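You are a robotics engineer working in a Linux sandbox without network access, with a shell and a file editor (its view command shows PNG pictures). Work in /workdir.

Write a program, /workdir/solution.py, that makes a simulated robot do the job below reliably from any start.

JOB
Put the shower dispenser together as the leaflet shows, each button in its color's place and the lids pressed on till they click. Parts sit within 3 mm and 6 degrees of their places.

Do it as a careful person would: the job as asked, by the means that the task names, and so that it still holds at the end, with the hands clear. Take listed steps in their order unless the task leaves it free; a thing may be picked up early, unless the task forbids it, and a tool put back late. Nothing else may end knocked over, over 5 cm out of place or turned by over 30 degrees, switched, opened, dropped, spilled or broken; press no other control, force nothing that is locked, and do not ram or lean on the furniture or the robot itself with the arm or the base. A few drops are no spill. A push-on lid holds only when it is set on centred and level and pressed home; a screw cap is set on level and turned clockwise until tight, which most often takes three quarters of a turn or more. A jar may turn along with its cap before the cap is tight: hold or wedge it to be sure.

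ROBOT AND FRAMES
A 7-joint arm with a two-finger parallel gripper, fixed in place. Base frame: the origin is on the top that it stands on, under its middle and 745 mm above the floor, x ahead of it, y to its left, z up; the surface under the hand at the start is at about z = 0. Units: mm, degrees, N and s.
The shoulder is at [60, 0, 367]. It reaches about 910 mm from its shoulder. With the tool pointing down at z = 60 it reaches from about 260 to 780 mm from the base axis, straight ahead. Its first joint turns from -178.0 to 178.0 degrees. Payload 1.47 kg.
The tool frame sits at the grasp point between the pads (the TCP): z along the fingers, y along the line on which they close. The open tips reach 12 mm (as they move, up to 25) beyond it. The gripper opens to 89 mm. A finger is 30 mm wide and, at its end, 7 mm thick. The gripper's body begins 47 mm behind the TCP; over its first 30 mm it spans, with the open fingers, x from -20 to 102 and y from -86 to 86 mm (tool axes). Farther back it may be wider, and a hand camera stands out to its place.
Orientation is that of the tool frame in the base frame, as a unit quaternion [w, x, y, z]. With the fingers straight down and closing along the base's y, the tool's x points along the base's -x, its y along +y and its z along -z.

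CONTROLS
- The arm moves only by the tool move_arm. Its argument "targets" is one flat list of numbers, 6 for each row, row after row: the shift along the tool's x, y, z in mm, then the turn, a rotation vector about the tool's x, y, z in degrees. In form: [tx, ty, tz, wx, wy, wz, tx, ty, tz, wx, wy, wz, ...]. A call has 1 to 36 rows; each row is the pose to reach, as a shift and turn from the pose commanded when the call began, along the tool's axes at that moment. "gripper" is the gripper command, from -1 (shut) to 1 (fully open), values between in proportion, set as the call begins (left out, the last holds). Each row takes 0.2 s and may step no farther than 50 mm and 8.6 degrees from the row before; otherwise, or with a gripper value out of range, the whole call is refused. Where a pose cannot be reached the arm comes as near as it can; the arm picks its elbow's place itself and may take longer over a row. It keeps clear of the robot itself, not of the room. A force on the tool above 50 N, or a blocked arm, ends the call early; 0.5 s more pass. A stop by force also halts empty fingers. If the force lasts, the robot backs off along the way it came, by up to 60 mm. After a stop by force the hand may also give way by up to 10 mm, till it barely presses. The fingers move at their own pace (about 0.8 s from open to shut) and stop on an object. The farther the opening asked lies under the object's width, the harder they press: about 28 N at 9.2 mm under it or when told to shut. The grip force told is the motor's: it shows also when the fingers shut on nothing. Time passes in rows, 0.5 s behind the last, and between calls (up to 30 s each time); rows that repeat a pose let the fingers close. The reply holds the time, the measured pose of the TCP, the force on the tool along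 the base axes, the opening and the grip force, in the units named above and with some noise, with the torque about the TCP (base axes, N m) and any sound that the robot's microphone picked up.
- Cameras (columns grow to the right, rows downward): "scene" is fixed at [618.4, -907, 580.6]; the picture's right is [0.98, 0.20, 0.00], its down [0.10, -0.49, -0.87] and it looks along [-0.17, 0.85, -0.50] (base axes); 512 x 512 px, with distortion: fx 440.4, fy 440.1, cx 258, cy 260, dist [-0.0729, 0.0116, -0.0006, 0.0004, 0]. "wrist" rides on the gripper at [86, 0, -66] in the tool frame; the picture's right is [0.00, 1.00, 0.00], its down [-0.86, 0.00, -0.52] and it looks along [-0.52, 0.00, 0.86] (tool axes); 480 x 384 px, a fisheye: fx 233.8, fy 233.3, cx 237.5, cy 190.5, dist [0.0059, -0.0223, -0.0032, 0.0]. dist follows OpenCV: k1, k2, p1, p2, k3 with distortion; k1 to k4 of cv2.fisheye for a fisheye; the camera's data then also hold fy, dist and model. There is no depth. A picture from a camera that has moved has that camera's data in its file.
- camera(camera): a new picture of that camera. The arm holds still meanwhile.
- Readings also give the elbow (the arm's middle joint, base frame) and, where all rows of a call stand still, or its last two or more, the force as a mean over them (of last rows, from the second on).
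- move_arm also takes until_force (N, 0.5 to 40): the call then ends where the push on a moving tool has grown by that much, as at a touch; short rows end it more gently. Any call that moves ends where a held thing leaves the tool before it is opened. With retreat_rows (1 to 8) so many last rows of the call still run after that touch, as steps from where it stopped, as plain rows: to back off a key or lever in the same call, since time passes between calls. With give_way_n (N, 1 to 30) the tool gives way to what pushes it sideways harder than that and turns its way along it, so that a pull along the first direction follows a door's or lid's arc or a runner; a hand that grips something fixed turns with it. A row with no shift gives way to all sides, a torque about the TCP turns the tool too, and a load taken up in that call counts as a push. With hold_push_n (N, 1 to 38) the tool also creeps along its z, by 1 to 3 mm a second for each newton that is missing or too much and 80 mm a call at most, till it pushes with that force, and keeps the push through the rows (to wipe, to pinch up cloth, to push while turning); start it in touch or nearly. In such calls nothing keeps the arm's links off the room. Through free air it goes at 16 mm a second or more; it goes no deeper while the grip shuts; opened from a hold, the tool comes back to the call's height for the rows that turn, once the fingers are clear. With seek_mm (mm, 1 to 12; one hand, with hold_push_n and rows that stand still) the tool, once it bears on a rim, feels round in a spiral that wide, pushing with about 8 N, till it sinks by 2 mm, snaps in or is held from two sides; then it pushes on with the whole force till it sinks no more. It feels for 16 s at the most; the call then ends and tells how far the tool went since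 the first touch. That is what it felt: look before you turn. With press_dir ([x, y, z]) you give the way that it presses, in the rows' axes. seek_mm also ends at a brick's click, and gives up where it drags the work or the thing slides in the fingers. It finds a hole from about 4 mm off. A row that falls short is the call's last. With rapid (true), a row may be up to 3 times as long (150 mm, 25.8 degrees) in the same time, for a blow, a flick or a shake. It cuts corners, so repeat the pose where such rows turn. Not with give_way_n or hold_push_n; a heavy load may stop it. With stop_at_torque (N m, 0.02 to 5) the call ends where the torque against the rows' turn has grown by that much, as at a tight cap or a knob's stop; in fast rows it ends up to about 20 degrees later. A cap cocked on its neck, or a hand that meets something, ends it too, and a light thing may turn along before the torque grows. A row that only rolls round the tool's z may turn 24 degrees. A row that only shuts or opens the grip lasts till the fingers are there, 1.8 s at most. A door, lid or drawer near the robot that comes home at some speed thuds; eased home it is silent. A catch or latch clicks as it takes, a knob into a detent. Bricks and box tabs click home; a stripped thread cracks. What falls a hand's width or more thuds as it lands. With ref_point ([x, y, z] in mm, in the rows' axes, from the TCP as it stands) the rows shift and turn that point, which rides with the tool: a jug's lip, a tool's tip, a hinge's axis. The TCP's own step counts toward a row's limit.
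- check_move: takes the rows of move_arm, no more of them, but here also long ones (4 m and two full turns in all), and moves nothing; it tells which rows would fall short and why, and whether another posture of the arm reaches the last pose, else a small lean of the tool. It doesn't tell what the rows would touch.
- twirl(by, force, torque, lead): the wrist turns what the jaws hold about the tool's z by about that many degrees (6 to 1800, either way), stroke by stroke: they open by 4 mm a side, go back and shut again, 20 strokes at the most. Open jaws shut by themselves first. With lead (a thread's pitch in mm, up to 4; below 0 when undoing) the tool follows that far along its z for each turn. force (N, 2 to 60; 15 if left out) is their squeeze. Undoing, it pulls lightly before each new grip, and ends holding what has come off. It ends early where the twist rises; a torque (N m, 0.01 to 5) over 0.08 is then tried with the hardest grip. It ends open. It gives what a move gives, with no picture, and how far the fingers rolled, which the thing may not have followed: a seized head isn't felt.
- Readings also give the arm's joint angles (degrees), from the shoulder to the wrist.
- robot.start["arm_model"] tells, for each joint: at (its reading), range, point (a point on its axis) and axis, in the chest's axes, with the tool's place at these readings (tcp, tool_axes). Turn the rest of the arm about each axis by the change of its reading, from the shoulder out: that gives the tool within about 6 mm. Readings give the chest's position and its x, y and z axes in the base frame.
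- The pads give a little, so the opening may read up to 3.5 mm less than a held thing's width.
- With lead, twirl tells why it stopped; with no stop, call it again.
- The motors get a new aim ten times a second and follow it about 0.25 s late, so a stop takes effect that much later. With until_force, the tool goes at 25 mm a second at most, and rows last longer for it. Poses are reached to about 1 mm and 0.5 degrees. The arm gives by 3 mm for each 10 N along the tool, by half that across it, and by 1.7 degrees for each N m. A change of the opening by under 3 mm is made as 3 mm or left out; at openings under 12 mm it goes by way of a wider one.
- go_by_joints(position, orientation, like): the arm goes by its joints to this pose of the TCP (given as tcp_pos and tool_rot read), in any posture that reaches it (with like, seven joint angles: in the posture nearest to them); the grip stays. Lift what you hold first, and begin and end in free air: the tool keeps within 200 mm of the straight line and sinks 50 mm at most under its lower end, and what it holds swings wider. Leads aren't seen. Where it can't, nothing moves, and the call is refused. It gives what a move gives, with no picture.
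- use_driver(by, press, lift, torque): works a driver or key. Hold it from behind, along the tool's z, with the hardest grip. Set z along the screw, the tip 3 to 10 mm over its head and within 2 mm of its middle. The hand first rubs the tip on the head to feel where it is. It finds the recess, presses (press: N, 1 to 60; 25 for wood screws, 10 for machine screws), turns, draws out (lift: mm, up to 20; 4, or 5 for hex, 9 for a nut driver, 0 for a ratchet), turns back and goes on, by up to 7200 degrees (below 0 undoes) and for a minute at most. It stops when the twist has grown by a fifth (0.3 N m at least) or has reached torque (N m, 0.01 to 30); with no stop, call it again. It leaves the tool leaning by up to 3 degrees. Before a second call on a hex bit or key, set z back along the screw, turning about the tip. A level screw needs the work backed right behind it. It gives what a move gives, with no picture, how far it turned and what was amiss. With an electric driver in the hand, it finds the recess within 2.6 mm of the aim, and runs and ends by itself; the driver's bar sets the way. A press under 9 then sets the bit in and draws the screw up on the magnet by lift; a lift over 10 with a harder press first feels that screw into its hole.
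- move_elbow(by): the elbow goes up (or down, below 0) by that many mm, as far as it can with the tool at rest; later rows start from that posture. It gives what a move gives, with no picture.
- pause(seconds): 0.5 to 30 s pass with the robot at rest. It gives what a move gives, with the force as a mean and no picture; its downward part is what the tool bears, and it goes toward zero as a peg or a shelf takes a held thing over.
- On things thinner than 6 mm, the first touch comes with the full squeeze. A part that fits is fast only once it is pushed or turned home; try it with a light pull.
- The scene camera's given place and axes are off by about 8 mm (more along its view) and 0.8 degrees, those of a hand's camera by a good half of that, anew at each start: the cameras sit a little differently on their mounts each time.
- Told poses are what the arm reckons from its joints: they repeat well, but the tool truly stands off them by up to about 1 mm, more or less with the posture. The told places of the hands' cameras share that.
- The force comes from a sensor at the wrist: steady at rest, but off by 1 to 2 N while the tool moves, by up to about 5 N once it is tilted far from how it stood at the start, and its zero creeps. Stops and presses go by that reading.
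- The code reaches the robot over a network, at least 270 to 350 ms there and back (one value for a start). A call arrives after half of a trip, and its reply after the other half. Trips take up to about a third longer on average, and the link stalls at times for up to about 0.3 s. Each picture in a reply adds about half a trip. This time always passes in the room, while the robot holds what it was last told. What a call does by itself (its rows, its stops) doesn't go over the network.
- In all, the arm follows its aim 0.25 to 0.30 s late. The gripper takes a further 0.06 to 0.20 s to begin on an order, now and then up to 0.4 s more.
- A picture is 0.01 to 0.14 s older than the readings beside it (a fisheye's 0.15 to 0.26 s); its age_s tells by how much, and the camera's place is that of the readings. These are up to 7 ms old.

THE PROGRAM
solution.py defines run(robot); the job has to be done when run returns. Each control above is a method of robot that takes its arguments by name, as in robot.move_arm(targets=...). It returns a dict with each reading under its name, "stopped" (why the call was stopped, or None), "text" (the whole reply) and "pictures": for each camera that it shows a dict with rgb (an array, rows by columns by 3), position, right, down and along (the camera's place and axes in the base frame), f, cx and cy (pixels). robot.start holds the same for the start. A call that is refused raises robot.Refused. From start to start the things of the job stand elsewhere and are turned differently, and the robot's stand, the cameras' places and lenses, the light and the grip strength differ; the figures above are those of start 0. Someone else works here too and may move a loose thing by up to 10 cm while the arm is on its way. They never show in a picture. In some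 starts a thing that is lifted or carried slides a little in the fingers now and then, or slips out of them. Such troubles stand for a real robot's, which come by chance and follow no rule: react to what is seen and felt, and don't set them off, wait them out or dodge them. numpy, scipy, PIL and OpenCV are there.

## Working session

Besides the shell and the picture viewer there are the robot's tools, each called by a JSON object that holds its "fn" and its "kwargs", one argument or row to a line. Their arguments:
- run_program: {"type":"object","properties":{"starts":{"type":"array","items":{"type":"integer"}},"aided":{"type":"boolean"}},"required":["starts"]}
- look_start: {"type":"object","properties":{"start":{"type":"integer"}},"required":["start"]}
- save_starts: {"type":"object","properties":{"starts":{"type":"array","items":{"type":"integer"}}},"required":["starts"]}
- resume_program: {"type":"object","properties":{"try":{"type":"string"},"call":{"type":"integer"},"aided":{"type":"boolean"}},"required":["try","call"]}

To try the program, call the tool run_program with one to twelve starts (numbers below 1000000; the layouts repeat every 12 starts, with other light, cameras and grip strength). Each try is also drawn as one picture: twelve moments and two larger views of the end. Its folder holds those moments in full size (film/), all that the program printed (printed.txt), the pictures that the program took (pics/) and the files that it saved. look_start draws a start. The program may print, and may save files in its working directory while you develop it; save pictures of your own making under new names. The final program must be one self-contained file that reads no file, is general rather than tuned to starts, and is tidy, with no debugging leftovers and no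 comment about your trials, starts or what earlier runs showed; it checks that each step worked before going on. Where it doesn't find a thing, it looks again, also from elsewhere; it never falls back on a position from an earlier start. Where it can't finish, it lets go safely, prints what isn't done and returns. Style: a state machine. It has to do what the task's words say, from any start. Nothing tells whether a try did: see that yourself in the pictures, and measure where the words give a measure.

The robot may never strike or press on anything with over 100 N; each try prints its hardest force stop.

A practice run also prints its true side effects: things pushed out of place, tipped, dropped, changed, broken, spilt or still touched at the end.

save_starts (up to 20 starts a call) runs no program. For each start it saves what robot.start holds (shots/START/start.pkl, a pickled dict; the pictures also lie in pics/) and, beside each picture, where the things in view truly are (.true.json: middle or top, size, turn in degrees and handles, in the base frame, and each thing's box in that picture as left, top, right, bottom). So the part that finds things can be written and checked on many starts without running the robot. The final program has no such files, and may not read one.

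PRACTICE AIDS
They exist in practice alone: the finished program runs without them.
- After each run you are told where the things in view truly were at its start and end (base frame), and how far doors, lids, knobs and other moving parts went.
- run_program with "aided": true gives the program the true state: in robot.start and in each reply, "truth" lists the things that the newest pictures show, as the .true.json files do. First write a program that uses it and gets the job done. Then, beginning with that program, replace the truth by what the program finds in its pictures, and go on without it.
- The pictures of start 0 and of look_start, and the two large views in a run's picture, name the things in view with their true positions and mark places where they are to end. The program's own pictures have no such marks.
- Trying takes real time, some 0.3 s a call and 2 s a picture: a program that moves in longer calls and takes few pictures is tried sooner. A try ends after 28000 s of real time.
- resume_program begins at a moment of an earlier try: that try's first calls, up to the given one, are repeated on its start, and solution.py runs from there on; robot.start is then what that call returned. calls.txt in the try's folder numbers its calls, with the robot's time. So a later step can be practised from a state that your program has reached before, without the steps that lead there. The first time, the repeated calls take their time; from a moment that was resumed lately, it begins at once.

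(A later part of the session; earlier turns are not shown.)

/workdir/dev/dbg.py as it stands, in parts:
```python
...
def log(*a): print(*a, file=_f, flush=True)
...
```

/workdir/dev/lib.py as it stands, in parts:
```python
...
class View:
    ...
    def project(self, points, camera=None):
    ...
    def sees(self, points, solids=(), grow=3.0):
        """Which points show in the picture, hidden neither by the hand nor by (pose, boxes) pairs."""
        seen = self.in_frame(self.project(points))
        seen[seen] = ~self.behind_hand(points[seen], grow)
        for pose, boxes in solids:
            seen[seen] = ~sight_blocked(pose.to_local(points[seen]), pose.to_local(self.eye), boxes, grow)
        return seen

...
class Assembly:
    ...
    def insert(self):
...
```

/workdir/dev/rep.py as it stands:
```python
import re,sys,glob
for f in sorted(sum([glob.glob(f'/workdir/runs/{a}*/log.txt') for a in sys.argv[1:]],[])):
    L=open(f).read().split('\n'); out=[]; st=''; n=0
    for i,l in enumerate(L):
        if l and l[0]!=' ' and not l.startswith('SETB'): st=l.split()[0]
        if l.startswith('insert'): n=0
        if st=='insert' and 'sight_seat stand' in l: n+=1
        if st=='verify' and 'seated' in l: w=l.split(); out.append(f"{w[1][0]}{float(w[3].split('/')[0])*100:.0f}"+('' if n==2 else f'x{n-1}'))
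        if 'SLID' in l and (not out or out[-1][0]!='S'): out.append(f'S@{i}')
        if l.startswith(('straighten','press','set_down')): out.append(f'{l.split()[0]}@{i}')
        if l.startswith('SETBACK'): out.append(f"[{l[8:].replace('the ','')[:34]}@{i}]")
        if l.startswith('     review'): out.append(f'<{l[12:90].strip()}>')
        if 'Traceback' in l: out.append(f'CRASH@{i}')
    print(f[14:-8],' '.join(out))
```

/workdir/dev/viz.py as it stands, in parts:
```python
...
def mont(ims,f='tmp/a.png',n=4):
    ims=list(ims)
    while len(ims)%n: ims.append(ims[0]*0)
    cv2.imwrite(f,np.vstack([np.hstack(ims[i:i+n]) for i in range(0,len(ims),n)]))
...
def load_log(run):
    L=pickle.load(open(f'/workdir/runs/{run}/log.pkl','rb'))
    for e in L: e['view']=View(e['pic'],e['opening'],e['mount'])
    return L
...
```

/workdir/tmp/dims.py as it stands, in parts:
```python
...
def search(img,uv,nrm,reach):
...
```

{"fn": "run_program", "kwargs": {
  "starts": [43,44,45,48,49,50]
}}

```text
start 43: the program ran to its end; ended at 1098 s after 680 calls; force stops 0; side effects: none; picture: runs/034_start43/film.png
truly, at the start (base frame, mm): dispenser stand middle [199.0, 452.0, 61.0], turned -96.0 degrees; pump middle [213.0, 616.0, 21.0], turned -87.0 degrees; orange button middle [334.0, 759.0, 15.0], turned -49.0 degrees; soap chamber middle [279.0, 242.0, 45.0], turned 90.0 degrees; pump middle [316.0, 687.0, 21.0], turned -93.0 degrees; purple button middle [368.0, 420.0, 15.0], turned -9.0 degrees; soap chamber middle [429.0, 272.0, 45.0], turned 101.0 degrees; pump middle [350.0, 531.0, 21.0], turned -179.0 degrees; green button middle [328.0, 606.0, 15.0], turned -22.0 degrees; soap chamber middle [472.0, 59.0, 45.0], turned -47.0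 degrees; chamber lid middle [383.0, 169.0, 11.0], turned -162.0 degrees; chamber lid middle [175.0, 130.0, 11.0], turned -22.0 degrees; chamber lid middle [361.0, 58.0, 11.0], turned -98.0 degrees
truly, at the end (base frame, mm): dispenser stand middle [199.0, 452.0, 61.0], turned -96.0 degrees; pump middle [205.0, 530.0, 71.0], turned -96.0 degrees; orange button middle [171.0, 533.0, 72.0], turned -96.0 degrees; soap chamber middle [223.0, 528.0, 129.0], turned -96.0 degrees; pump middle [190.0, 375.0, 71.0], turned -96.0 degrees; purple button middle [164.0, 456.0, 72.0], turned -96.0 degrees; soap chamber middle [209.0, 373.0, 129.0], turned -96.0 degrees; pump middle [197.0, 452.0, 71.0], turned -96.0 degrees; green button middle [157.0, 378.0, 72.0], turned -96.0 degrees; soap chamber middle [216.0, 451.0, 129.0], turned -96.0 degrees; chamber lid middle [211.0, 452.0, 178.0], turned 174.0 degrees; chamber lid middle [218.0, 529.0, 178.0], turned 174.0 degrees; chamber lid middle [204.0, 373.0, 178.0], turned -95.0 degrees
Setback: the stand is not where it was seen.
The dispenser is put together.

start 44: the program ran to its end; ended at 1399 s after 741 calls; force stops 0; side effects: none; picture: runs/034_start44/film.png
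truly, at the start (base frame, mm): dispenser stand middle [226.0, -195.0, 61.0], turned -87.0 degrees; pump middle [355.0, 52.0, 21.0], turned 33.0 degrees; orange button middle [367.0, -48.0, 15.0], turned -141.0 degrees; soap chamber middle [464.0, -504.0, 45.0], turned -111.0 degrees; pump middle [363.0, -163.0, 21.0], turned 177.0 degrees; purple button middle [193.0, 189.0, 15.0], turned -12.0 degrees; soap chamber middle [375.0, -312.0, 45.0], turned -172.0 degrees; pump middle [379.0, 249.0, 21.0], turned 176.0 degrees; green button middle [244.0, 97.0, 15.0], turned 58.0 degrees; soap chamber middle [359.0, -404.0, 45.0], turned -137.0 degrees; chamber lid middle [184.0, -434.0, 11.0], turned 134.0 degrees; chamber lid middle [218.0, -693.0, 11.0], turned -39.0 degrees; chamber lid middle [148.0, -588.0, 11.0], turned -171.0 degrees; leaflet middle [525.0, 70.0, 133.0], turned -89.0 degrees
truly, at the end (base frame, mm): dispenser stand middle [226.0, -195.0, 61.0], turned -87.0 degrees; pump middle [224.0, -195.0, 71.0], turned -87.0 degrees; orange button middle [187.0, -119.0, 72.0], turned -87.0 degrees; pump middle [228.0, -273.0, 71.0], turned -87.0 degrees; purple button middle [191.0, -197.0, 72.0], turned -87.0 degrees; soap chamber middle [243.0, -194.0, 129.0], turned -87.0 degrees; pump middle [220.0, -117.0, 71.0], turned -87.0 degrees; green button middle [194.0, -275.0, 72.0], turned -87.0 degrees; soap chamber middle [247.0, -272.0, 129.0], turned -87.0 degrees; chamber lid middle [184.0, -434.0, 11.0], turned 134.0 degrees; chamber lid middle [218.0, -693.0, 11.0], turned -39.0 degrees; chamber lid middle [148.0, -588.0, 11.0], turned -171.0 degrees
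Setback: the chamber is not where it was seen.
Setback: the chamber slipped out of the fingers.
Setback: no chamber was found within reach.
Setback: no chamber was found within reach.
Setback: no chamber was found within reach.
Setback: no chamber was found within reach.
Setback: no chamber was found within reach.
Setback: no chamber was found within reach.
Setback: no chamber was found within reach.
Setback: no chamber was found within reach.
Setback: no chamber was found within reach.
Not done: left chamber, left lid, middle lid, right lid.

start 45: the program ran to its end; ended at 1036 s after 614 calls; force stops 0; side effects: none; picture: runs/034_start45/film.png
truly, at the start (base frame, mm): dispenser stand middle [338.0, 213.0, 61.0], turned -86.0 degrees; pump middle [159.0, 208.0, 21.0], turned 11.0 degrees; orange button middle [-14.0, 229.0, 15.0], turned 179.0 degrees; soap chamber middle [540.0, 50.0, 45.0], turned -144.0 degrees; pump middle [45.0, 277.0, 21.0], turned 176.0 degrees; purple button middle [144.0, 287.0, 15.0], turned -11.0 degrees; soap chamber middle [575.0, 458.0, 45.0], turned -94.0 degrees; pump middle [-79.0, 288.0, 21.0], turned 171.0 degrees; green button middle [196.0, 370.0, 15.0], turned 79.0 degrees; soap chamber middle [534.0, 300.0, 45.0], turned -53.0 degrees; chamber lid middle [374.0, 414.0, 11.0], turned -8.0 degrees; chamber lid middle [718.0, 281.0, 11.0], turned -10.0 degrees; chamber lid middle [798.0, 388.0, 11.0], turned -35.0 degrees; leaflet middle [91.0, 534.0, 133.0], turned 1.0 degrees
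truly, at the end (base frame, mm): dispenser stand middle [338.0, 213.0, 61.0], turned -86.0 degrees; pump middle [331.0, 291.0, 71.0], turned -86.0 degrees; orange button middle [297.0, 289.0, 72.0], turned -86.0 degrees; soap chamber middle [362.0, 137.0, 129.0], turned -85.0 degrees; pump middle [337.0, 213.0, 71.0], turned -86.0 degrees; purple button middle [304.0, 211.0, 72.0], turned -86.0 degrees; soap chamber middle [356.0, 215.0, 129.0], turned -86.0 degrees; pump middle [343.0, 135.0, 71.0], turned -86.0 degrees; green button middle [310.0, 133.0, 72.0], turned -86.0 degrees; soap chamber middle [349.0, 293.0, 129.0], turned -86.0 degrees; chamber lid middle [351.0, 215.0, 178.0], turned 95.0 degrees; chamber lid middle [357.0, 137.0, 178.0], turned 95.0 degrees; chamber lid middle [344.0, 293.0, 178.0], turned 94.0 degrees
The dispenser is put together.

start 48: the program ran to its end; ended at 1061 s after 596 calls; force stops 0; side effects: none; picture: runs/034_start48/film.png
truly, at the start (base frame, mm): dispenser stand middle [370.0, -154.0, 61.0], turned -135.0 degrees; pump middle [166.0, 87.0, 21.0], turned 149.0 degrees; orange button middle [184.0, 224.0, 15.0], turned -41.0 degrees; soap chamber middle [575.0, -181.0, 45.0], turned -52.0 degrees; pump middle [489.0, 175.0, 21.0], turned -90.0 degrees; purple button middle [541.0, -54.0, 15.0], turned -73.0 degrees; soap chamber middle [375.0, 34.0, 45.0], turned 143.0 degrees; pump middle [106.0, 272.0, 21.0], turned 122.0 degrees; green button middle [472.0, 70.0, 15.0], turned -26.0 degrees; soap chamber middle [782.0, -226.0, 45.0], turned 35.0 degrees; chamber lid middle [596.0, -329.0, 11.0], turned 35.0 degrees; chamber lid middle [757.0, -58.0, 11.0], turned 113.0 degrees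; chamber lid middle [462.0, -289.0, 11.0], turned 172.0 degrees
truly, at the end (base frame, mm): dispenser stand middle [370.0, -154.0, 61.0], turned -135.0 degrees; pump middle [425.0, -98.0, 71.0], turned -135.0 degrees; orange button middle [402.0, -74.0, 72.0], turned -135.0 degrees; soap chamber middle [327.0, -221.0, 129.0], turned -135.0 degrees; pump middle [369.0, -152.0, 71.0], turned -135.0 degrees; purple button middle [346.0, -129.0, 72.0], turned -135.0 degrees; soap chamber middle [438.0, -110.0, 129.0], turned -135.0 degrees; pump middle [314.0, -207.0, 71.0], turned -135.0 degrees; green button middle [290.0, -184.0, 72.0], turned -135.0 degrees; soap chamber middle [383.0, -166.0, 129.0], turned -135.0 degrees; chamber lid middle [379.0, -162.0, 178.0], turned -135.0 degrees; chamber lid middle [324.0, -218.0, 178.0], turned -45.0 degrees; chamber lid middle [434.0, -107.0, 178.0], turned -45.0 degrees
The dispenser is put together.

start 49: the program ran to its end; ended at 1228 s after 684 calls; force stops 0; side effects: none; picture: runs/034_start49/film.png
truly, at the start (base frame, mm): dispenser stand middle [351.0, 242.0, 61.0], turned 3.0 degrees; pump middle [376.0, 81.0, 21.0], turned 63.0 degrees; orange button middle [-25.0, 270.0, 15.0], turned 147.0 degrees; soap chamber middle [502.0, 438.0, 45.0], turned -139.0 degrees; pump middle [275.0, 375.0, 21.0], turned 68.0 degrees; purple button middle [-44.0, 391.0, 15.0], turned 151.0 degrees; soap chamber middle [716.0, 312.0, 45.0], turned -109.0 degrees; pump middle [91.0, 237.0, 21.0], turned 63.0 degrees; green button middle [38.0, 381.0, 15.0], turned -24.0 degrees; soap chamber middle [829.0, 157.0, 45.0], turned -127.0 degrees; chamber lid middle [572.0, 342.0, 11.0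], turned -37.0 degrees; chamber lid middle [390.0, 410.0, 11.0], turned -142.0 degrees; chamber lid middle [494.0, 88.0, 11.0], turned -162.0 degrees; leaflet middle [59.0, 541.0, 133.0], turned 2.0 degrees
truly, at the end (base frame, mm): dispenser stand middle [351.0, 242.0, 61.0], turned 3.0 degrees; pump middle [351.0, 240.0, 71.0], turned 3.0 degrees; orange button middle [275.0, 203.0, 72.0], turned 3.0 degrees; soap chamber middle [350.0, 260.0, 129.0], turned 3.0 degrees; pump middle [429.0, 244.0, 71.0], turned 3.0 degrees; purple button middle [353.0, 207.0, 72.0], turned 3.0 degrees; soap chamber middle [429.0, 263.0, 129.0], turned 3.0 degrees; pump middle [273.0, 236.0, 71.0], turned 3.0 degrees; green button middle [430.0, 211.0, 72.0], turned 3.0 degrees; soap chamber middle [272.0, 255.0, 129.0], turned 3.0 degrees; chamber lid middle [272.0, 250.0, 178.0], turned -177.0 degrees; chamber lid middle [350.0, 255.0, 178.0], turned 3.0 degrees; chamber lid middle [429.0, 258.0, 178.0], turned 3.0 degrees
Setback: the button is not where it was seen.
Setback: the chamber slipped out of the fingers.
Setback: the chamber slipped out of the fingers.
The dispenser is put together.

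start 50: the program ran to its end; ended at 1185 s after 671 calls; force stops 0; side effects: none; picture: runs/034_start50/film.png
truly, at the start (base frame, mm): dispenser stand middle [289.0, -389.0, 61.0], turned -173.0 degrees; pump middle [76.0, -215.0, 21.0], turned -52.0 degrees; orange button middle [252.0, 33.0, 15.0], turned -93.0 degrees; soap chamber middle [332.0, -539.0, 45.0], turned -173.0 degrees; pump middle [221.0, -256.0, 21.0], turned 120.0 degrees; purple button middle [112.0, -365.0, 15.0], turned 88.0 degrees; soap chamber middle [383.0, -640.0, 45.0], turned -178.0 degrees; pump middle [203.0, -136.0, 21.0], turned 10.0 degrees; green button middle [183.0, -4.0, 15.0], turned -87.0 degrees; soap chamber middle [279.0, -767.0, 45.0], turned -27.0 degrees; chamber lid middle [-6.0, -394.0, 11.0], turned 164.0 degrees; chamber lid middle [216.0, -532.0, 11.0], turned -80.0 degrees; chamber lid middle [199.0, -691.0, 11.0], turned -3.0 degrees; leaflet middle [442.0, -2.0, 133.0], turned -93.0 degrees
truly, at the end (base frame, mm): dispenser stand middle [289.0, -389.0, 61.0], turned -173.0 degrees; pump middle [212.0, -397.0, 71.0], turned -173.0 degrees; orange button middle [363.0, -345.0, 72.0], turned -173.0 degrees; soap chamber middle [369.0, -397.0, 129.0], turned -173.0 degrees; pump middle [367.0, -378.0, 71.0], turned -173.0 degrees; purple button middle [284.0, -354.0, 72.0], turned -173.0 degrees; soap chamber middle [214.0, -416.0, 129.0], turned -173.0 degrees; pump middle [289.0, -387.0, 71.0], turned -173.0 degrees; green button middle [207.0, -364.0, 72.0], turned -173.0 degrees; soap chamber middle [292.0, -407.0, 129.0], turned -173.0 degrees; chamber lid middle [291.0, -402.0, 178.0], turned 97.0 degrees; chamber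 lid middle [369.0, -392.0, 178.0], turned 97.0 degrees; chamber lid middle [214.0, -411.0, 178.0], turned -82.0 degrees
Setback: the arm cannot get down to the button this way.
Setback: the button is not where it was seen.
The dispenser is put together.
```

```bash
cd /workdir; python dev/rep.py 034; grep -n "slipped" runs/034_start44/log.txt; awk '/slipped/{f=NR} {a[NR]=$0} END{for(i=f-32;i<f+60;i++) print i": "a[i]}' runs/034_start44/log.txt | cut -c1-250
```

```text
034_start43 p73 p74 set_down@163 p77 <xxx......... []> b65x4 [stand is not where it was seen@387] set_down@393 <xxx.x....... []> b89 b81 <xxxxxx...... []> c81 c77 c83 <xxxxxxxxx... []> set_down@794 l86 l84 l85 <xxxxxxxxxxxx []>
034_start44 S@65 p77 p71 p78x2 <xxx......... []> b86 b92 S@390 b89 <xxxxxx...... []> [chamber is not where it was seen@456] <xxxxxx...... []> c87 S@574 c85 [chamber slipped out of fingers@632] <xxxxxx.xx... []> [no chamber was found within reach@729] <xxxxxx.xx... []> [no chamber was found within reach@780] <xxxxxx.xx... []> [no chamber was found within reach@820] <xxxxxx.xx... []> [no chamber was found within reach@864] <xxxxxx.xx... []> [no chamber was found within reach@913] <xxxxxx.xx... []> [no chamber was found within reach@957] <xxxxxx.xx... []> [no chamber was found within reach@999] <xxxxxx.xx... []> [no chamber was found within reach@1041] <xxxxxx.xx... []> [no chamber was found within reach@1083]
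034_start45 set_down@61 p67x2 p75 p75 <xxx......... []> b83 b87 b93 <xxxxxx...... []> c81 S@556 c72 c73 <xxxxxxxxx... []> l79 S@756 l88 set_down@807 S@860 l88x2 <xxxxxxxxxxxx []>
034_start48 set_down@69 p79 p64 set_down@210 p77 <xxx......... []> b89 b88 b94 <xxxxxx...... []> c80 c74 c67 <xxxxxxxxx... []> l89 l90 l88 <xxxxxxxxxxxx []>
034_start49 p64 p69 set_down@171 p78 <xxx......... []> b74 [button is not where it was seen@319] b94 b77 <xxxxxx...... []> S@510 [chamber slipped out of fingers@535] <xxxxxx.x.... []> c86 [chamber slipped out of fingers@655] <xxxxxx.xx... []> set_down@711 set_down@742 c86 <xxxxxxxxx... []> S@858 l81 l86 l85 <xxxxxxxxxxxx []>
034_start50 p73 p76 p78 <xxx......... []> b71 [arm cannot get down to button this@306] [button is not where it was seen@322] b93 b72 <xxxxxx...... []> c80 c78 c62 <xxxxxxxxx... []> l82 l87 l89 <xxxxxxxxxxxx []>
633:SETBACK the chamber slipped out of the fingers
601:    #410 680s move_arm {'gripper': 0.529808773903262} -> [ 241.7 -194.2  175. ] F[ 0.4  0.3 -0.1] w68.0 
602:    #411 681s move_arm  -> [ 240.6 -193.8  267.3] F[ 0.6  0.  -0.4] w68.0 
603: verify t=681 chamber middle chamber
604:    #412 look 90 ['verify', 'run']
605:      seated chamber agree 0.85/94 at [ 238.1 -194.2   84. ] rot [-0.4  0.1] yaw -86.9
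606:    state 412
607: choose t=681 chamber middle chamber
608: examine t=681 chamber middle chamber
609:    #413 684s go_by_joints  -> [ 377.6 -390.8  307.9] F[ 0.4  0.1 -0.4] w68.0  q [-36, 14, -13, 102, -5, 72, 100]
610:    #414 686s go_by_joints  -> [ 441.3 -561.6  185. ] F[ 0.8 -0.1  0.2] w68.0  q [-58, 58, -1, 52, 8, 75, 51]
611:    #415 look 91 ['look_from', 'examine']
612:    #416 689s go_by_joints  -> [ 404.9 -481.   185.3] F[0.5 0.3 0.3] w68.0  q [-53, 28, -2, 105, 9, 40, 140]
613:    #417 look 92 ['look_from', 'examine']
614:    state 417
615: choose t=689 chamber middle chamber
616:    #418 698s go_by_joints  -> [ 460.6 -501.5  204.4] F[ 0.  -0.1  0.2] w68.0  q [-53, 40, 3, 80, -2, 60, -119]
617: pick t=698 chamber left chamber
618:    #419 699s move_arm {'gripper': 0.529808773903262} -> [ 460.7 -501.3  204.1] F[0.5 0.4 0.1] w68.0 
619:    #420 look 93 ['pick', 'run']
620:      locate chamber agree 0.71/162 at [ 460.  -502.     0.2] rot [ 0. -0.] yaw -110.8
621:    #422 702s move_arm  -> [ 459.5 -501.5  126.6] F[ 0.2  0.6 -0.2] w68.0 
622:    #423 look 94 ['pick', 'run']
623:      locate chamber agree 0.76/161 at [ 460.2 -501.9    0.3] rot [0.  0.1] yaw -110.9
624:    #424 704s move_arm  -> [ 460.7 -501.2  118.7] F[0.3 0.3 0.4] w68.0 
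625:    #425 706s move_arm {'until_force': 7} -> [ 460.1 -502.8   84.5] F[0.6 0.2 0.2] w68.0 
626:    #426 708s move_arm {'gripper': -1.0} -> [ 460.2 -502.9   84.8] F[ 0.7 -0.1  0.4] w52.0 
627:    #427 711s move_arm  -> [ 459.3 -502.9  204.5] F[ 0.7  0.3 -0.6] w52.0 
628: carry t=711 chamber left chamber
629:    #428 look 95 ['carry', 'run']
630:      trial chamber agree 0.73/134 at [ 459.9 -502.2  120.5] rot [0.1 0.5] yaw -111.2
631:      held  [ 1.4  0.8 84. ] [  0.1  -0.6 -90. ]
632:    #429 713s go_by_joints  -> [ 441.1 -552.1  288.2] F[1.8 0.8 4. ] w0.0 the held thing left the tool; the comman heard: thud q [-62, 28, 11, 94, -24, 41, -98]
633: SETBACK the chamber slipped out of the fingers
634: recover t=713 chamber left chamber
635:    #430 716s move_arm {'gripper': 1.0} -> [ 437.7 -551.4  281.5] F[0.4 0.1 0.2] w88.8 
636:    #431 look 96 ['recover', 'run']
637: survey t=716 chamber left chamber
638:    #432 718s go_by_joints  -> [ 387.4 -505.5  460.7] F[-0.1  0.3  0.4] w88.8  q [-101, 1, 42, 108, 12, 39, -66]
639:    #433 720s go_by_joints  -> [ 340.2 -485.7  367.4] F[0.2 0.4 0. ] w88.8  q [-148, -24, 82, 123, 44, 35, -31]
640:    #434 look 97 ['look_from', 'overview']
641:    #435 723s go_by_joints  -> [ 456.9 -395.7  367.8] F[0.4 0.3 0.4] w88.8  q [-133, -24, 82, 123, 44, 35, -31]
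642:    #436 look 98 ['look_from', 'overview']
643: find_parts t=723 chamber left chamber
644:      parts [('lid', 218, -693, 51), ('lid', 184, -434, 44), ('lid', 148, -588, 10)] missing 1
645: survey t=723 chamber left chamber
646:    #437 730s go_by_joints  -> [480.5 -35.4 341.1] F[0.7 0.1 0.3] w88.8  q [4, -10, -16, 126, 15, 64, -10]
647:    #438 733s go_by_joints  -> [251.4 -51.5 379.8] F[0.9 0.1 0.4] w88.8  q [-14, -80, 0, 162, 0, 80, 0]
648:    #439 look 99 ['look_from', 'overview']
649:    #440 736s go_by_joints  -> [193.9 233.1 379.2] F[ 0.4  0.3 -0.1] w88.8  q [59, -60, 1, 158, 1, 65, 0]
650:    #441 look 100 ['look_from', 'overview']
651:    #442 739s go_by_joints  -> [312.3 152.6 357.8] F[0.  0.  0.1] w88.8  q [35, -50, -8, 155, 1, 60, -2]
652:    #443 741s go_by_joints  -> [ 360.4 -142.3  281.7] F[0.3 0.4 0.1] w88.8  q [-17, -28, -10, 152, 0, 51, -2]
653:    #444 744s go_by_joints  -> [ 106.8 -344.   186.6] F[0.7 0.5 0.4] w88.8  q [-71, -6, -12, 149, -1, 42, -2]
654:    #445 745s go_by_joints  -> [  97.6 -322.1  177.6] F[0.5 0.  0.4] w88.8  q [-71, -7, -12, 151, -2, 43, -1]
655:    #446 746s go_by_joints  -> [  97.3 -306.   305.1] F[ 0.2 -0.1  0. ] w88.8  q [-90, -38, 10, 155, 0, 56, -2]
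656:    #446 go_by_joints REFUSED it found no way there; nothing moved [-78.8 -60.7   2.7 157.7   3.3  64.9  -3. ]
657:    #448 750s move_arm  -> [ 129.9 -259.6  378.7] F[ 0.3 -0.1  0.2] w88.8 
658:    #449 look 101 ['look_from', 'overview']
659:    #449 go_by_joints REFUSED it found no way there; nothing moved [-83.2 -48.9  14.2 157.2   7.1  59.4  -7.8]
660:    #451 755s move_arm  -> [ 156.7 -274.5  334.6] F[0.3 0.2 0.6] w88.8 
661:    #451 go_by_joints REFUSED it found no way there; nothing moved [-76.5 -17.5   6.3 156.5   1.4  43.2  -5.7]
662:    #453 760s move_arm  -> [ 161.8 -293.8  204.8] F[ 0.7  0.1 -0.2] w88.8 
663:    #454 762s go_by_joints  -> [439.  -20.2 286.8] F[0.2 0.  0.2] w88.8  q [-6, -19, 4, 145, -4, 48, -1]
664:    #455 764s go_by_joints  -> [445.5  19.7 300.9] F[0.5 0.5 0.7] w88.8  q [1, -20, 4, 144, -5, 48, 0]
665:    #456 765s go_by_joints  -> [292.5 134.2 379.6] F[0.8 0.3 0.1] w88.8  q [29, -61, 0, 158, 0, 65, -1]
666:    #457 look 102 ['look_from', 'overview']
667: inspect t=765 chamber left chamber
668:    #458 770s go_by_joints  -> [ 224.9 -205.9  233.3] F[0.4 0.  0.1] w88.8  q [13, -33, -61, 146, -26, 75, -159]
669:    #459 look 103 ['look_from', 'inspect']
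670:    #460 778s go_by_joints  -> [ 229.  -194.8  233.3] F[0.4 0.  0.1] w88.8  q [-38, -22, 0, 154, -15, 64, 147]
671:    #461 look 104 ['look_from', 'inspect']
672:    #462 780s go_by_joints  -> [ 144.5 -158.6  222.1] F[ 0.7 -0.7 -0.2] w88.8  q [-33, -22, -8, 158, -19, 78, 136]
673:    #463 782s go_by_joints  -> [ 195.1 -221.2  229.4] F[ 0.4 -0.1  0.2] w88.8  q [-16, -47, -44, 163, -36, 60, 97]
674:    #464 look 105 ['look_from', 'inspect']
675:      refit_stand stand agree 0.87/446 at [ 225.9 -194.4   -0. ] rot [0. 0.] yaw -86.9
676:      seated chamber agree 0.80/401 at [ 241.9 -272.1   84.5] rot [-0.1  0. ] yaw -86.8
677:      seated chamber agree 0.73/428 at [ 238.9 -194.7   84.1] rot [ 0.1 -0.4] yaw -87.2
678:      seated chamber agree 0.26/424 at [ 233.2 -115.8   84.2] rot [0.7 0.3] yaw -86.9
679:      seated button agree 0.84/222 at [ 194.4 -275.1   57.5] rot [1.1 0. ] yaw -86.5
680:      seated button agree 0.87/200 at [ 191.3 -197.1   57.6] rot [-0. -0.] yaw -87.2
681:      seated button agree 0.89/214 at [ 186.6 -118.2   57.4] rot [ 0.4 -0.1] yaw -87.3
682:      seated pump agree 0.78/209 at [ 233.7 -115.9   50.6] rot [-0.2  0.1] yaw -87.0
683:      review xxxxxx.xx... []
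684: find_parts t=782 chamber left chamber
685:      parts [('lid', 218, -693, 51), ('lid', 148, -588, 10), ('lid', 471, -820, 11)] missing 1
686:    #465 796s go_by_joints  -> [ 322.7 -238.2  320.2] F[ 0.2 -0.3 -0.1] w88.8  q [-20, -26, -10, 145, -29, 61, 78]
687:    #466 799s go_by_joints  -> [  -7.  -441.1  248.4] F[ 0.4  0.1 -0.2] w88.8  q [-90, 8, -3, 119, -13, 63, 37]
688:    #467 801s go_by_joints  -> [  -8.8 -259.2  379.3] F[ 0.4 -0.1 -0.1] w88.8  q [-103, -61, -1, 158, -2, 65, 2]
689:    #468 look 106 ['look_from', 'overview']
690:      parts [('lid', 218, -693, 51), ('lid', 471, -820, 11), ('lid', 183, -434, 44)] missing 1
691:    #469 813s go_by_joints  -> [ -81.3 -221.6  272.6] F[ 0.8 -0.2  0.3] w88.8  q [-119, -33, -4, 155, -2, 65, 3]
692:    #470 815s go_by_joints  -> [-403.2 -294.7  365.1] F[ 0.4  0.1 -0.2] w88.8  q [-119, 11, -29, 100, 0, 65, 1]
```

View /workdir/runs/034_start44/film.png

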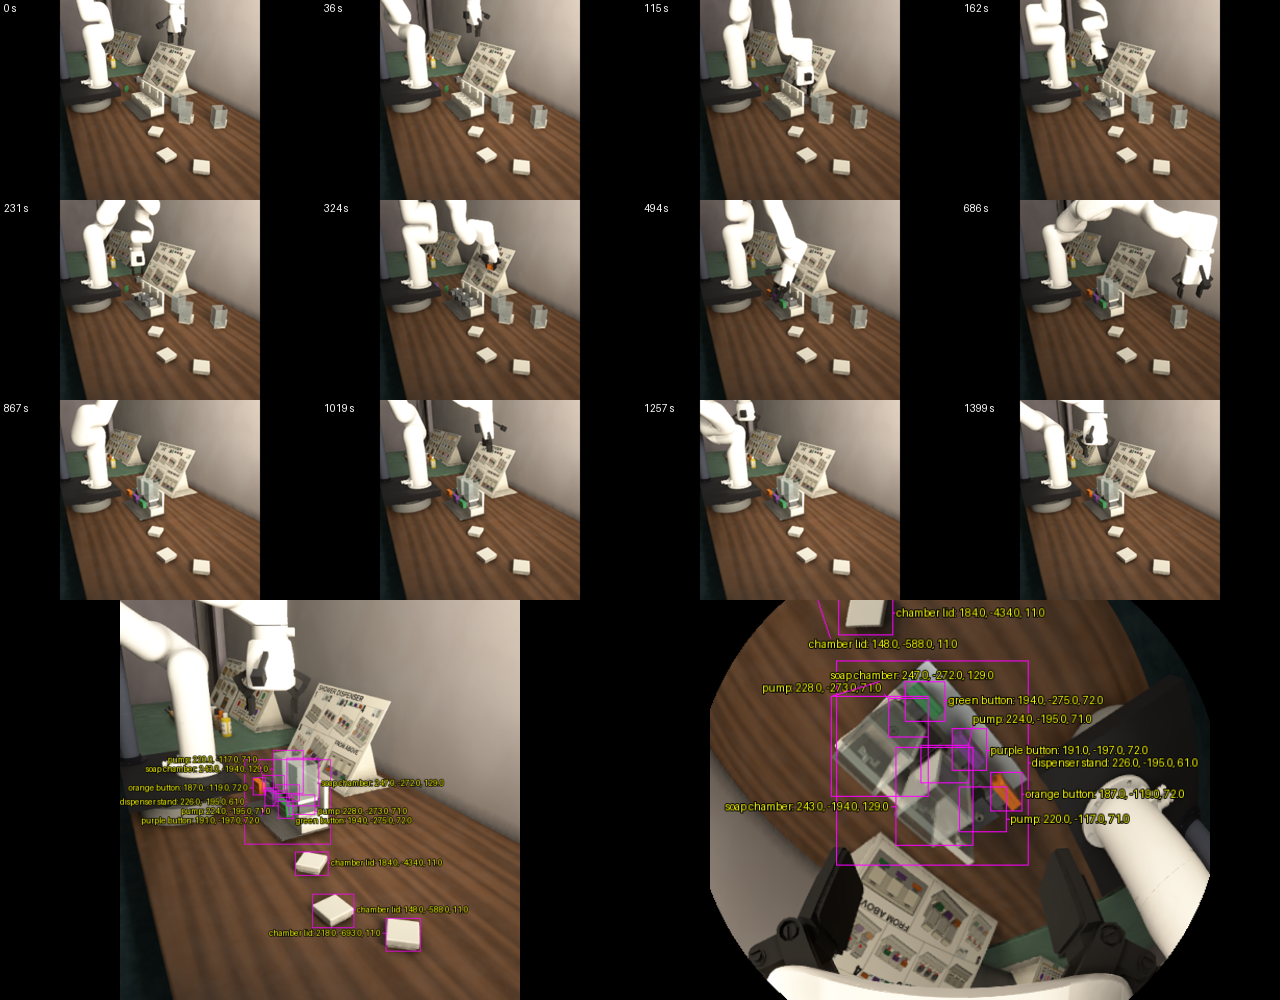

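```bash
cd /workdir; export OMP_NUM_THREADS=1; sed -n 693,760p runs/034_start44/log.txt | grep -E "parts|SETB|look|^[a-z]" | cut -c1-200; python - <<'E'
import sys; sys.path.insert(0,'dev')
from viz import *
L=load_log('034_start44'); ims=[]
for e in L:
    v=e['view']; P=np.array([[471,-820,20.]])
    if e['n']>428 and v.sees(P)[0] and len(ims)<6:
        im=v.rgb[:,:,::-1].copy(); uv=v.project(P)[0]; cv2.circle(im,tuple(uv.astype(int)),25,(0,255,255),1); cv2.putText(im,str(e['n']),(4,16),0,0.5,(0,255,255),1); ims.append(im)
mont(ims,n=3); print(len(ims))
E
```

```text
   #475 look 107 ['look_from', 'overview']
     parts [('lid', 218, -693, 51), ('lid', 471, -820, 11), ('lid', 183, -434, 44)] missing 1
   #484 look 108 ['look_from', 'overview']
     parts [('lid', 471, -820, 11), ('lid', 219, -693, 51), ('lid', 183, -434, 44)] missing 1
   #492 look 109 ['look_from', 'overview']
     parts [('lid', 471, -820, 11), ('lid', 219, -693, 51), ('lid', 183, -434, 44)] missing 1
   #494 look 110 ['look_from', 'overview']
     parts [('lid', 471, -820, 11), ('lid', 219, -693, 51), ('lid', 183, -434, 44)] missing 1
   #501 look 111 ['look_from', 'overview']
     parts [('lid', 471, -820, 11), ('lid', 219, -693, 51), ('lid', 183, -434, 44)] missing 1
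choose t=920 chamber left chamber
SETBACK no chamber was found within reach
recover t=920 chamber left chamber
   #503 look 112 ['recover', 'run']
survey t=933 chamber left chamber
   #505 look 113 ['look_from', 'overview']
   #509 look 114 ['look_from', 'overview']
   #514 look 115 ['look_from', 'overview']
   #518 look 116 ['look_from', 'overview']
   #526 look 117 ['look_from', 'overview']
inspect t=979 chamber left chamber
   #528 look 118 ['look_from', 'inspect']
6
```

View /workdir/tmp/a.png

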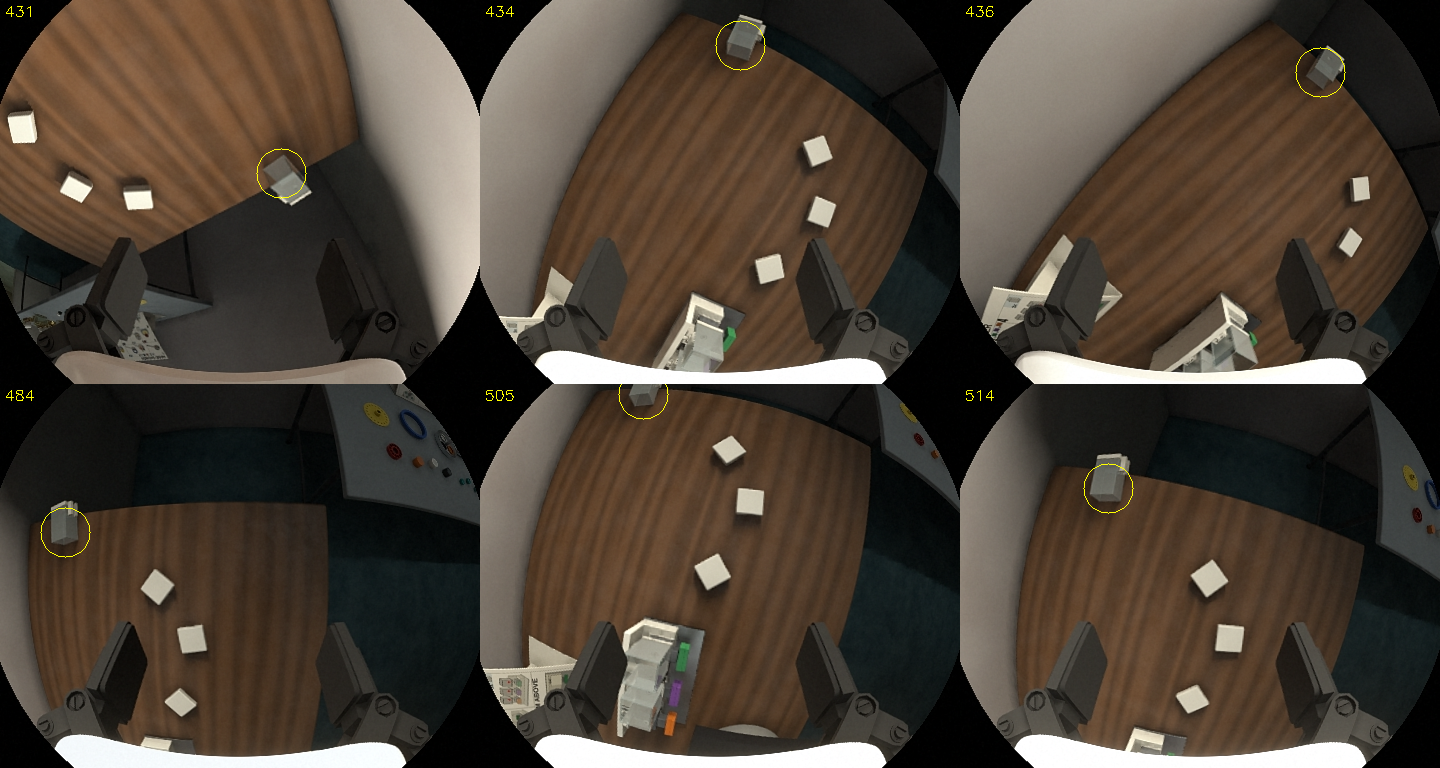

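```bash
cd /workdir; cat > dev/t59.py <<'E'
import re,glob,numpy as np
np.set_printoptions(precision=0,suppress=True)
for f in sorted(glob.glob('/workdir/runs/*/log.txt')):
    L=open(f).read().split('\n')
    for i,l in enumerate(L):
        if l.startswith('SETBACK') and 'slipped' in l:
            name=l.split()[2]
            mv=[k for k in range(i) if '->' in L[k]][-2:]
            P=[np.array(re.search(r'-> \[([^\]]*)\]',L[k]).group(1).split(),float) for k in mv]
            T=[int(re.search(r' (\d+)s ',L[k]).group(1)) for k in mv]
            st=[L[k].split()[0] for k in range(i) if L[k] and L[k][0] not in ' S'][-1]
            kind='joints' if 'go_by' in L[mv[1]] else 'rows'
            nxt=[L[k] for k in range(i,len(L)) if L[k].startswith('     parts')][:1]
            prv=[L[k] for k in range(i) if L[k].startswith('     parts')][-1:]
            found=''
            if nxt:
                c=[p for p in eval(nxt[0][11:nxt[0].rindex('missing')]) if p[0]==name]; old=[p for p in eval(prv[0][11:prv[0].rindex('missing')]) if p[0]==name]
                c=[p for p in c if all(np.hypot(p[1]-o[1],p[2]-o[2])>6 for o in old)]
                if c:
                    p=min(c,key=lambda p:np.hypot(p[1]-P[1][0],p[2]-P[1][1])); found=f'landed {np.array(p[1:3])-P[1][:2]} d={np.hypot(p[1]-P[1][0],p[2]-P[1][1]):.0f} {p[4:] or "upright"}'
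            print(f[14:-8],name,st,kind,P[0],'step',P[1]-P[0],f'{T[1]-T[0]}s z={P[1][2]:.0f}',found)
E
python dev/t59.py; sed -n 425,432p runs/034_start44/calls.txt | cut -c1-300
```

```text
019_start1 pump carry joints [125. 303. 149.] step [ 240. -282.   -2.] 4s z=147 
019_start1 lid set_down rows [400.  -0. 151.] step [ -0.   0. -60.] 2s z=90 landed [-41.  -1.] d=41 upright
019_start1 lid carry joints [514.  -5. 151.] step [-7. 93. 29.] 3s z=180 
025_start18 button pick rows [ 231. -291.   32.] step [-41. -34.  93.] 1s z=125 landed [34. 26.] d=44 upright
026_start21 button carry joints [192. 370. 152.] step [ 55. -46.   1.] 4s z=153 landed [-3.  7.] d=8 upright
027_start29 button carry joints [622.  63. 151.] step [-287.  233.   15.] 4s z=166 landed [ 7. -0.] d=7 upright
027_start29 lid put_aside rows [328. 514. 232.] step [92. 41. 20.] 5s z=252 
029_start25 pump carry rows [497.  98. 182.] step [ 23. 168.  54.] 5s z=236 landed [136.   5.] d=136 upright
029_start26 button pick rows [  20. -560.   33.] step [  0.   1. 120.] 2s z=152 landed [0. 1.] d=1 upright
029_start26 button pick rows [  94. -500.   33.] step [ -1.  -0. 120.] 2s z=152 landed [-13.  -7.] d=15 ([0.0, -1.0, -0.0],)
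029_start26 button set_down rows [  20. -564.  151.] step [ -2.   0. -92.] 2s z=58 landed [ 3. 88.] d=88 ([0.0, -1.0, -0.0],)
029_start26 button set_down rows [  20. -564.  150.] step [ -1.   0. -95.] 2s z=56 landed [ 7. 50.] d=51 ([0.0, -1.0, -0.0],)
030_start23 chamber pick rows [443. 492.  84.] step [ -0.   1. 106.] 2s z=190 landed [109.  21.] d=111 ([0.0, -1.0, -0.0],)
030_start26 button carry joints [ 108. -365.  152.] step [ 43. -28.  18.] 3s z=170 landed [-29. -28.] d=40 ([-0.0, -1.0, 0.0],)
032_start36 pump pick rows [506. 175.  35.] step [ -0.  -0. 121.] 2s z=156 landed [27. 46.] d=54 ([-1.0, -0.0, 0.0],)
032_start36 chamber carry joints [ 755. -251.  204.] step [-82.  22.  56.] 3s z=260 landed [10. -6.] d=12 upright
032_start36 lid carry joints [756. -58. 151.] step [ -97. -120.  100.] 4s z=251 landed [-27.  -7.] d=28 upright
034_start44 chamber carry joints [ 459. -503.  204.] step [-18. -49.  84.] 2s z=288 
034_start49 chamber insert rows [350. 255. 207.] step [ 0.  0. -4.] 1s z=203 
034_start49 chamber carry joints [574. 286. 257.] step [-185.    4.   14.] 2s z=270 landed [-45. 315.] d=318 ([-1.0, -0.0, -0.0],)
425 706.1 s move_arm
426 708.5 s move_arm
427 710.6 s move_arm
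428 710.9 s camera
429 713.1 s go_by_joints
430 715.7 s move_arm
431 716.0 s camera
432 718.3 s go_by_joints
```

```bash
cd /workdir; cat > dev/t60.py <<'E'
import re,glob,numpy as np
np.set_printoptions(precision=0,suppress=True)
for f in sorted(glob.glob('/workdir/runs/*/log.txt')):
    L=open(f).read().split('\n'); last=None; st=''
    for i,l in enumerate(L):
        if l and l[0] not in ' S': st=l
        m=re.search(r'(calibrate|refit_stand) stand agree ([\d.]+)/\d+ at \[([^\]]*)\].*yaw (\S+)',l)
        if m and float(m.group(2))>.5:
            p=np.array(m.group(3).split(),float)
            if last is not None and np.hypot(*(p-last)[:2])>4: print(f[14:-8],i,'MOVED',p-last,st)
            last=p
        if l.startswith('SETBACK') and 'not where' in l: print('   ',f[14:-8],i,l[8:],'|',st)
E
python dev/t60.py | tail -70; sed -n 345,400p runs/034_start43/log.txt | cut -c1-170
```

```text
    013_start2 58 the pump is not where it was seen | pick t=96 pump left pump
    013_start7 35 the pump is not where it was seen | pick t=58 pump left pump
    013_start7 157 the lid is not where it was seen | pick t=220 lid 
    014_start0 51 the stand is not where it was seen | calibrate t=62  
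    019_start0 49 the stand is not where it was seen | calibrate t=64  
    019_start0 124 the pump is not where it was seen | pick t=224 pump left pump
    019_start1 177 the pump is not where it was seen | pick t=241 pump 
    019_start1 391 the chamber is not where it was seen | pick t=483 chamber 
    019_start1 537 the chamber is not where it was seen | pick t=571 chamber left chamber
    019_start1 1097 the lid is not where it was seen | pick t=972 lid left lid
    022_start13 170 the pump is not where it was seen | pick t=217 pump middle pump
    022_start16 247 the pump is not where it was seen | pick t=242 pump left pump
    022_start16 1204 the stand is not where it was seen | insert t=1405 pump left pump
    025_start15 641 the button is not where it was seen | pick t=799 button middle button
    026_start13 462 the chamber is not where it was seen | pick t=552 chamber left chamber
    026_start16 57 the pump is not where it was seen | pick t=98 pump right pump
    026_start16 170 the pump is not where it was seen | pick t=221 pump middle pump
    027_start29 169 the pump is not where it was seen | pick t=265 pump middle pump
    027_start30 112 the pump is not where it was seen | pick t=187 pump left pump
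    029_start25 56 the pump is not where it was seen | pick t=104 pump right pump
    029_start26 412 the button is not where it was seen | pick t=571 button right button
    029_start27 63 the pump is not where it was seen | pick t=114 pump right pump
    030_start23 169 the pump is not where it was seen | pick t=230 pump right pump
    030_start37 122 the pump is not where it was seen | pick t=183 pump middle pump
    030_start37 901 the stand is not where it was seen | insert t=1077 button middle button
    032_start36 302 the pump is not where it was seen | pick t=427 pump middle pump
    032_start39 539 the chamber is not where it was seen | pick t=645 chamber middle chamber
    032_start40 295 the button is not where it was seen | pick t=333 button left button
    034_start43 387 the stand is not where it was seen | insert t=447 button right button
    034_start44 456 the chamber is not where it was seen | pick t=519 chamber right chamber
    034_start49 319 the button is not where it was seen | pick t=385 button left button
    034_start50 322 the button is not where it was seen | pick t=417 button 
   #242 411s move_arm  -> [168.4 455.1  88.7] F[-1.3 -0.5  2.8] w44.2 
   #243 413s move_arm {'gripper': 0.34983127109111356} -> [167.5 454.8  88. ] F[ 0.3 -0.6  0.4] w60.2 
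   #244 415s move_arm  -> [166.9 454.7 166.8] F[ 0.3 -0.2  0. ] w60.2 
verify t=415 button middle button
   #245 look 49 ['verify', 'run']
     seated button agree 0.65/85 at [163.2 455.8  56.1] rot [ 0.6 -0.1] yaw -95.4
   state 245
choose t=415 button middle button
examine t=415 button middle button
   #246 418s go_by_joints  -> [269.6 630.9 155. ] F[-0.2 -0.1  0.4] w60.2  q [77, 50, -4, 71, -5, 60, -82]
   #247 look 50 ['look_from', 'examine']
   #248 424s go_by_joints  -> [290.7 513.1 201.3] F[0.  0.1 0.3] w60.2  q [102, 27, -39, 113, 26, 40, 159]
   #249 look 51 ['look_from', 'examine']
   state 249
choose t=424 button middle button
   #250 430s go_by_joints  -> [328.5 607.2 153. ] F[ 0.1 -0.3  0.4] w60.2  q [67, 50, -1, 73, 1, 58, -2]
pick t=430 button right button
   #251 431s move_arm {'gripper': 0.34983127109111356} -> [329.2 606.8 151.5] F[ 0.  -0.3  0.3] w60.2 
   #252 look 52 ['pick', 'run']
     locate button agree 0.88/95 at [327.2 605.9   0.1] rot [0. 0.] yaw -21.3
   #254 434s move_arm  -> [326.7 605.3  67.1] F[-0.2 -0.2  0.1] w60.2 
   #255 look 53 ['pick', 'run']
     locate button agree 0.78/100 at [327.6 606.    0.5] rot [0. 0.] yaw -21.3
   #256 435s move_arm  -> [327.6 606.7  61.4] F[-0.3 -0.1  0.4] w60.2 
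   #257 438s move_arm {'until_force': 7} -> [327.2 605.7  32.5] F[0.4 0.  0.3] w60.2 
   #258 440s move_arm {'gripper': -1.0} -> [327.3 605.6  32.4] F[ 0.  -0.3  0.6] w44.2 
   #259 442s move_arm  -> [327.  605.7 152.8] F[-0.1 -0.2  0.1] w44.2 
carry t=442 button right button
   #260 look 54 ['carry', 'run']
     trial button agree 0.84/57 at [327.2 606.  121.2] rot [0.1 0.1] yaw -21.6
     held  [ 0.2  0.2 31.8] [  -0.5   -0.5 -179.9]
   #261 445s go_by_joints  -> [264.6 484.7 175.9] F[ 0.  -0.3  0.1] w44.2  q [33, 29, 36, 110, -18, 51, 49]
   #262 447s go_by_joints  -> [157.  376.9 167.2] F[-0.2 -0.1  0.5] w44.2  q [-11, 24, 84, 143, -38, 40, 108]
insert t=447 button right button
   #263 look 55 ['sight_seat', 'insert']
     trial button agree 0.82/57 at [157.5 377.4 135.9] rot [0.5 0.1] yaw -95.1
     held  [ 0.6  0.3 31.7] [  -0.4   -1.5 -179.9]
     sight_seat stand agree 0.73/196 at [196.9 451.3   0. ] rot [0. 0.] yaw -95.2
   #265 450s move_arm  -> [156.3 377.4 121.9] F[ 0.1 -0.2  0.3] w44.2 
   #266 look 56 ['sight_seat', 'insert']
     trial button agree 0.84/57 at [156.2 377.7  90.7] rot [-0.  0.] yaw -95.6
     held  [ 0.1  0.2 31.9] [  -0.4   -1.  -179.9]
     sight_seat stand agree 0.32/149 at [197.9 451.    0.1] rot [0. 0.] yaw -95.0
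SETBACK the stand is not where it was seen
recover t=450 button right button
   #267 452s move_arm  -> [156.7 377.4 166.5] F[ 0.  -0.3  0.1] w44.2 
put_aside t=452 button right button
   #268 455s go_by_joints  -> [309.1 248.2 169.2] F[ 0.2 -0.4  0. ] w44.2  q [-30, 1, 77, 144, -7, 44, 70]
   #269 457s go_by_joints  -> [ 320.3 -100.   152. ] F[ 0.3 -0.1  0. ] w44.2  q [-87, -44, 76, 162, 61, 52, -19]
set_down t=457 button right button
   #271 460s move_arm  -> [ 320.2 -100.2   57. ] F[-0.1 -0.2  0.4] w44.2 
   #272 464s move_arm {'until_force': 4} -> [ 320.3 -100.8   32.8] F[-0.2  0.   1.3] w44.2 stopped in row 15: the force on the tool
   #273 466s move_arm {'gripper': 0.34983127109111356} -> [319.7 -99.9  32.8] F[ 0.1 -0.2  0.7] w60.2 
   #274 469s move_arm  -> [320.5 -99.7 151.4] F[ 0.1 -0.2  0.4] w60.2 
recover t=469 button right button
   #275 471s move_arm {'gripper': 1.0} -> [320.6 -99.9 151.4] F[ 0.  -0.4  0.5] w89.0 
```

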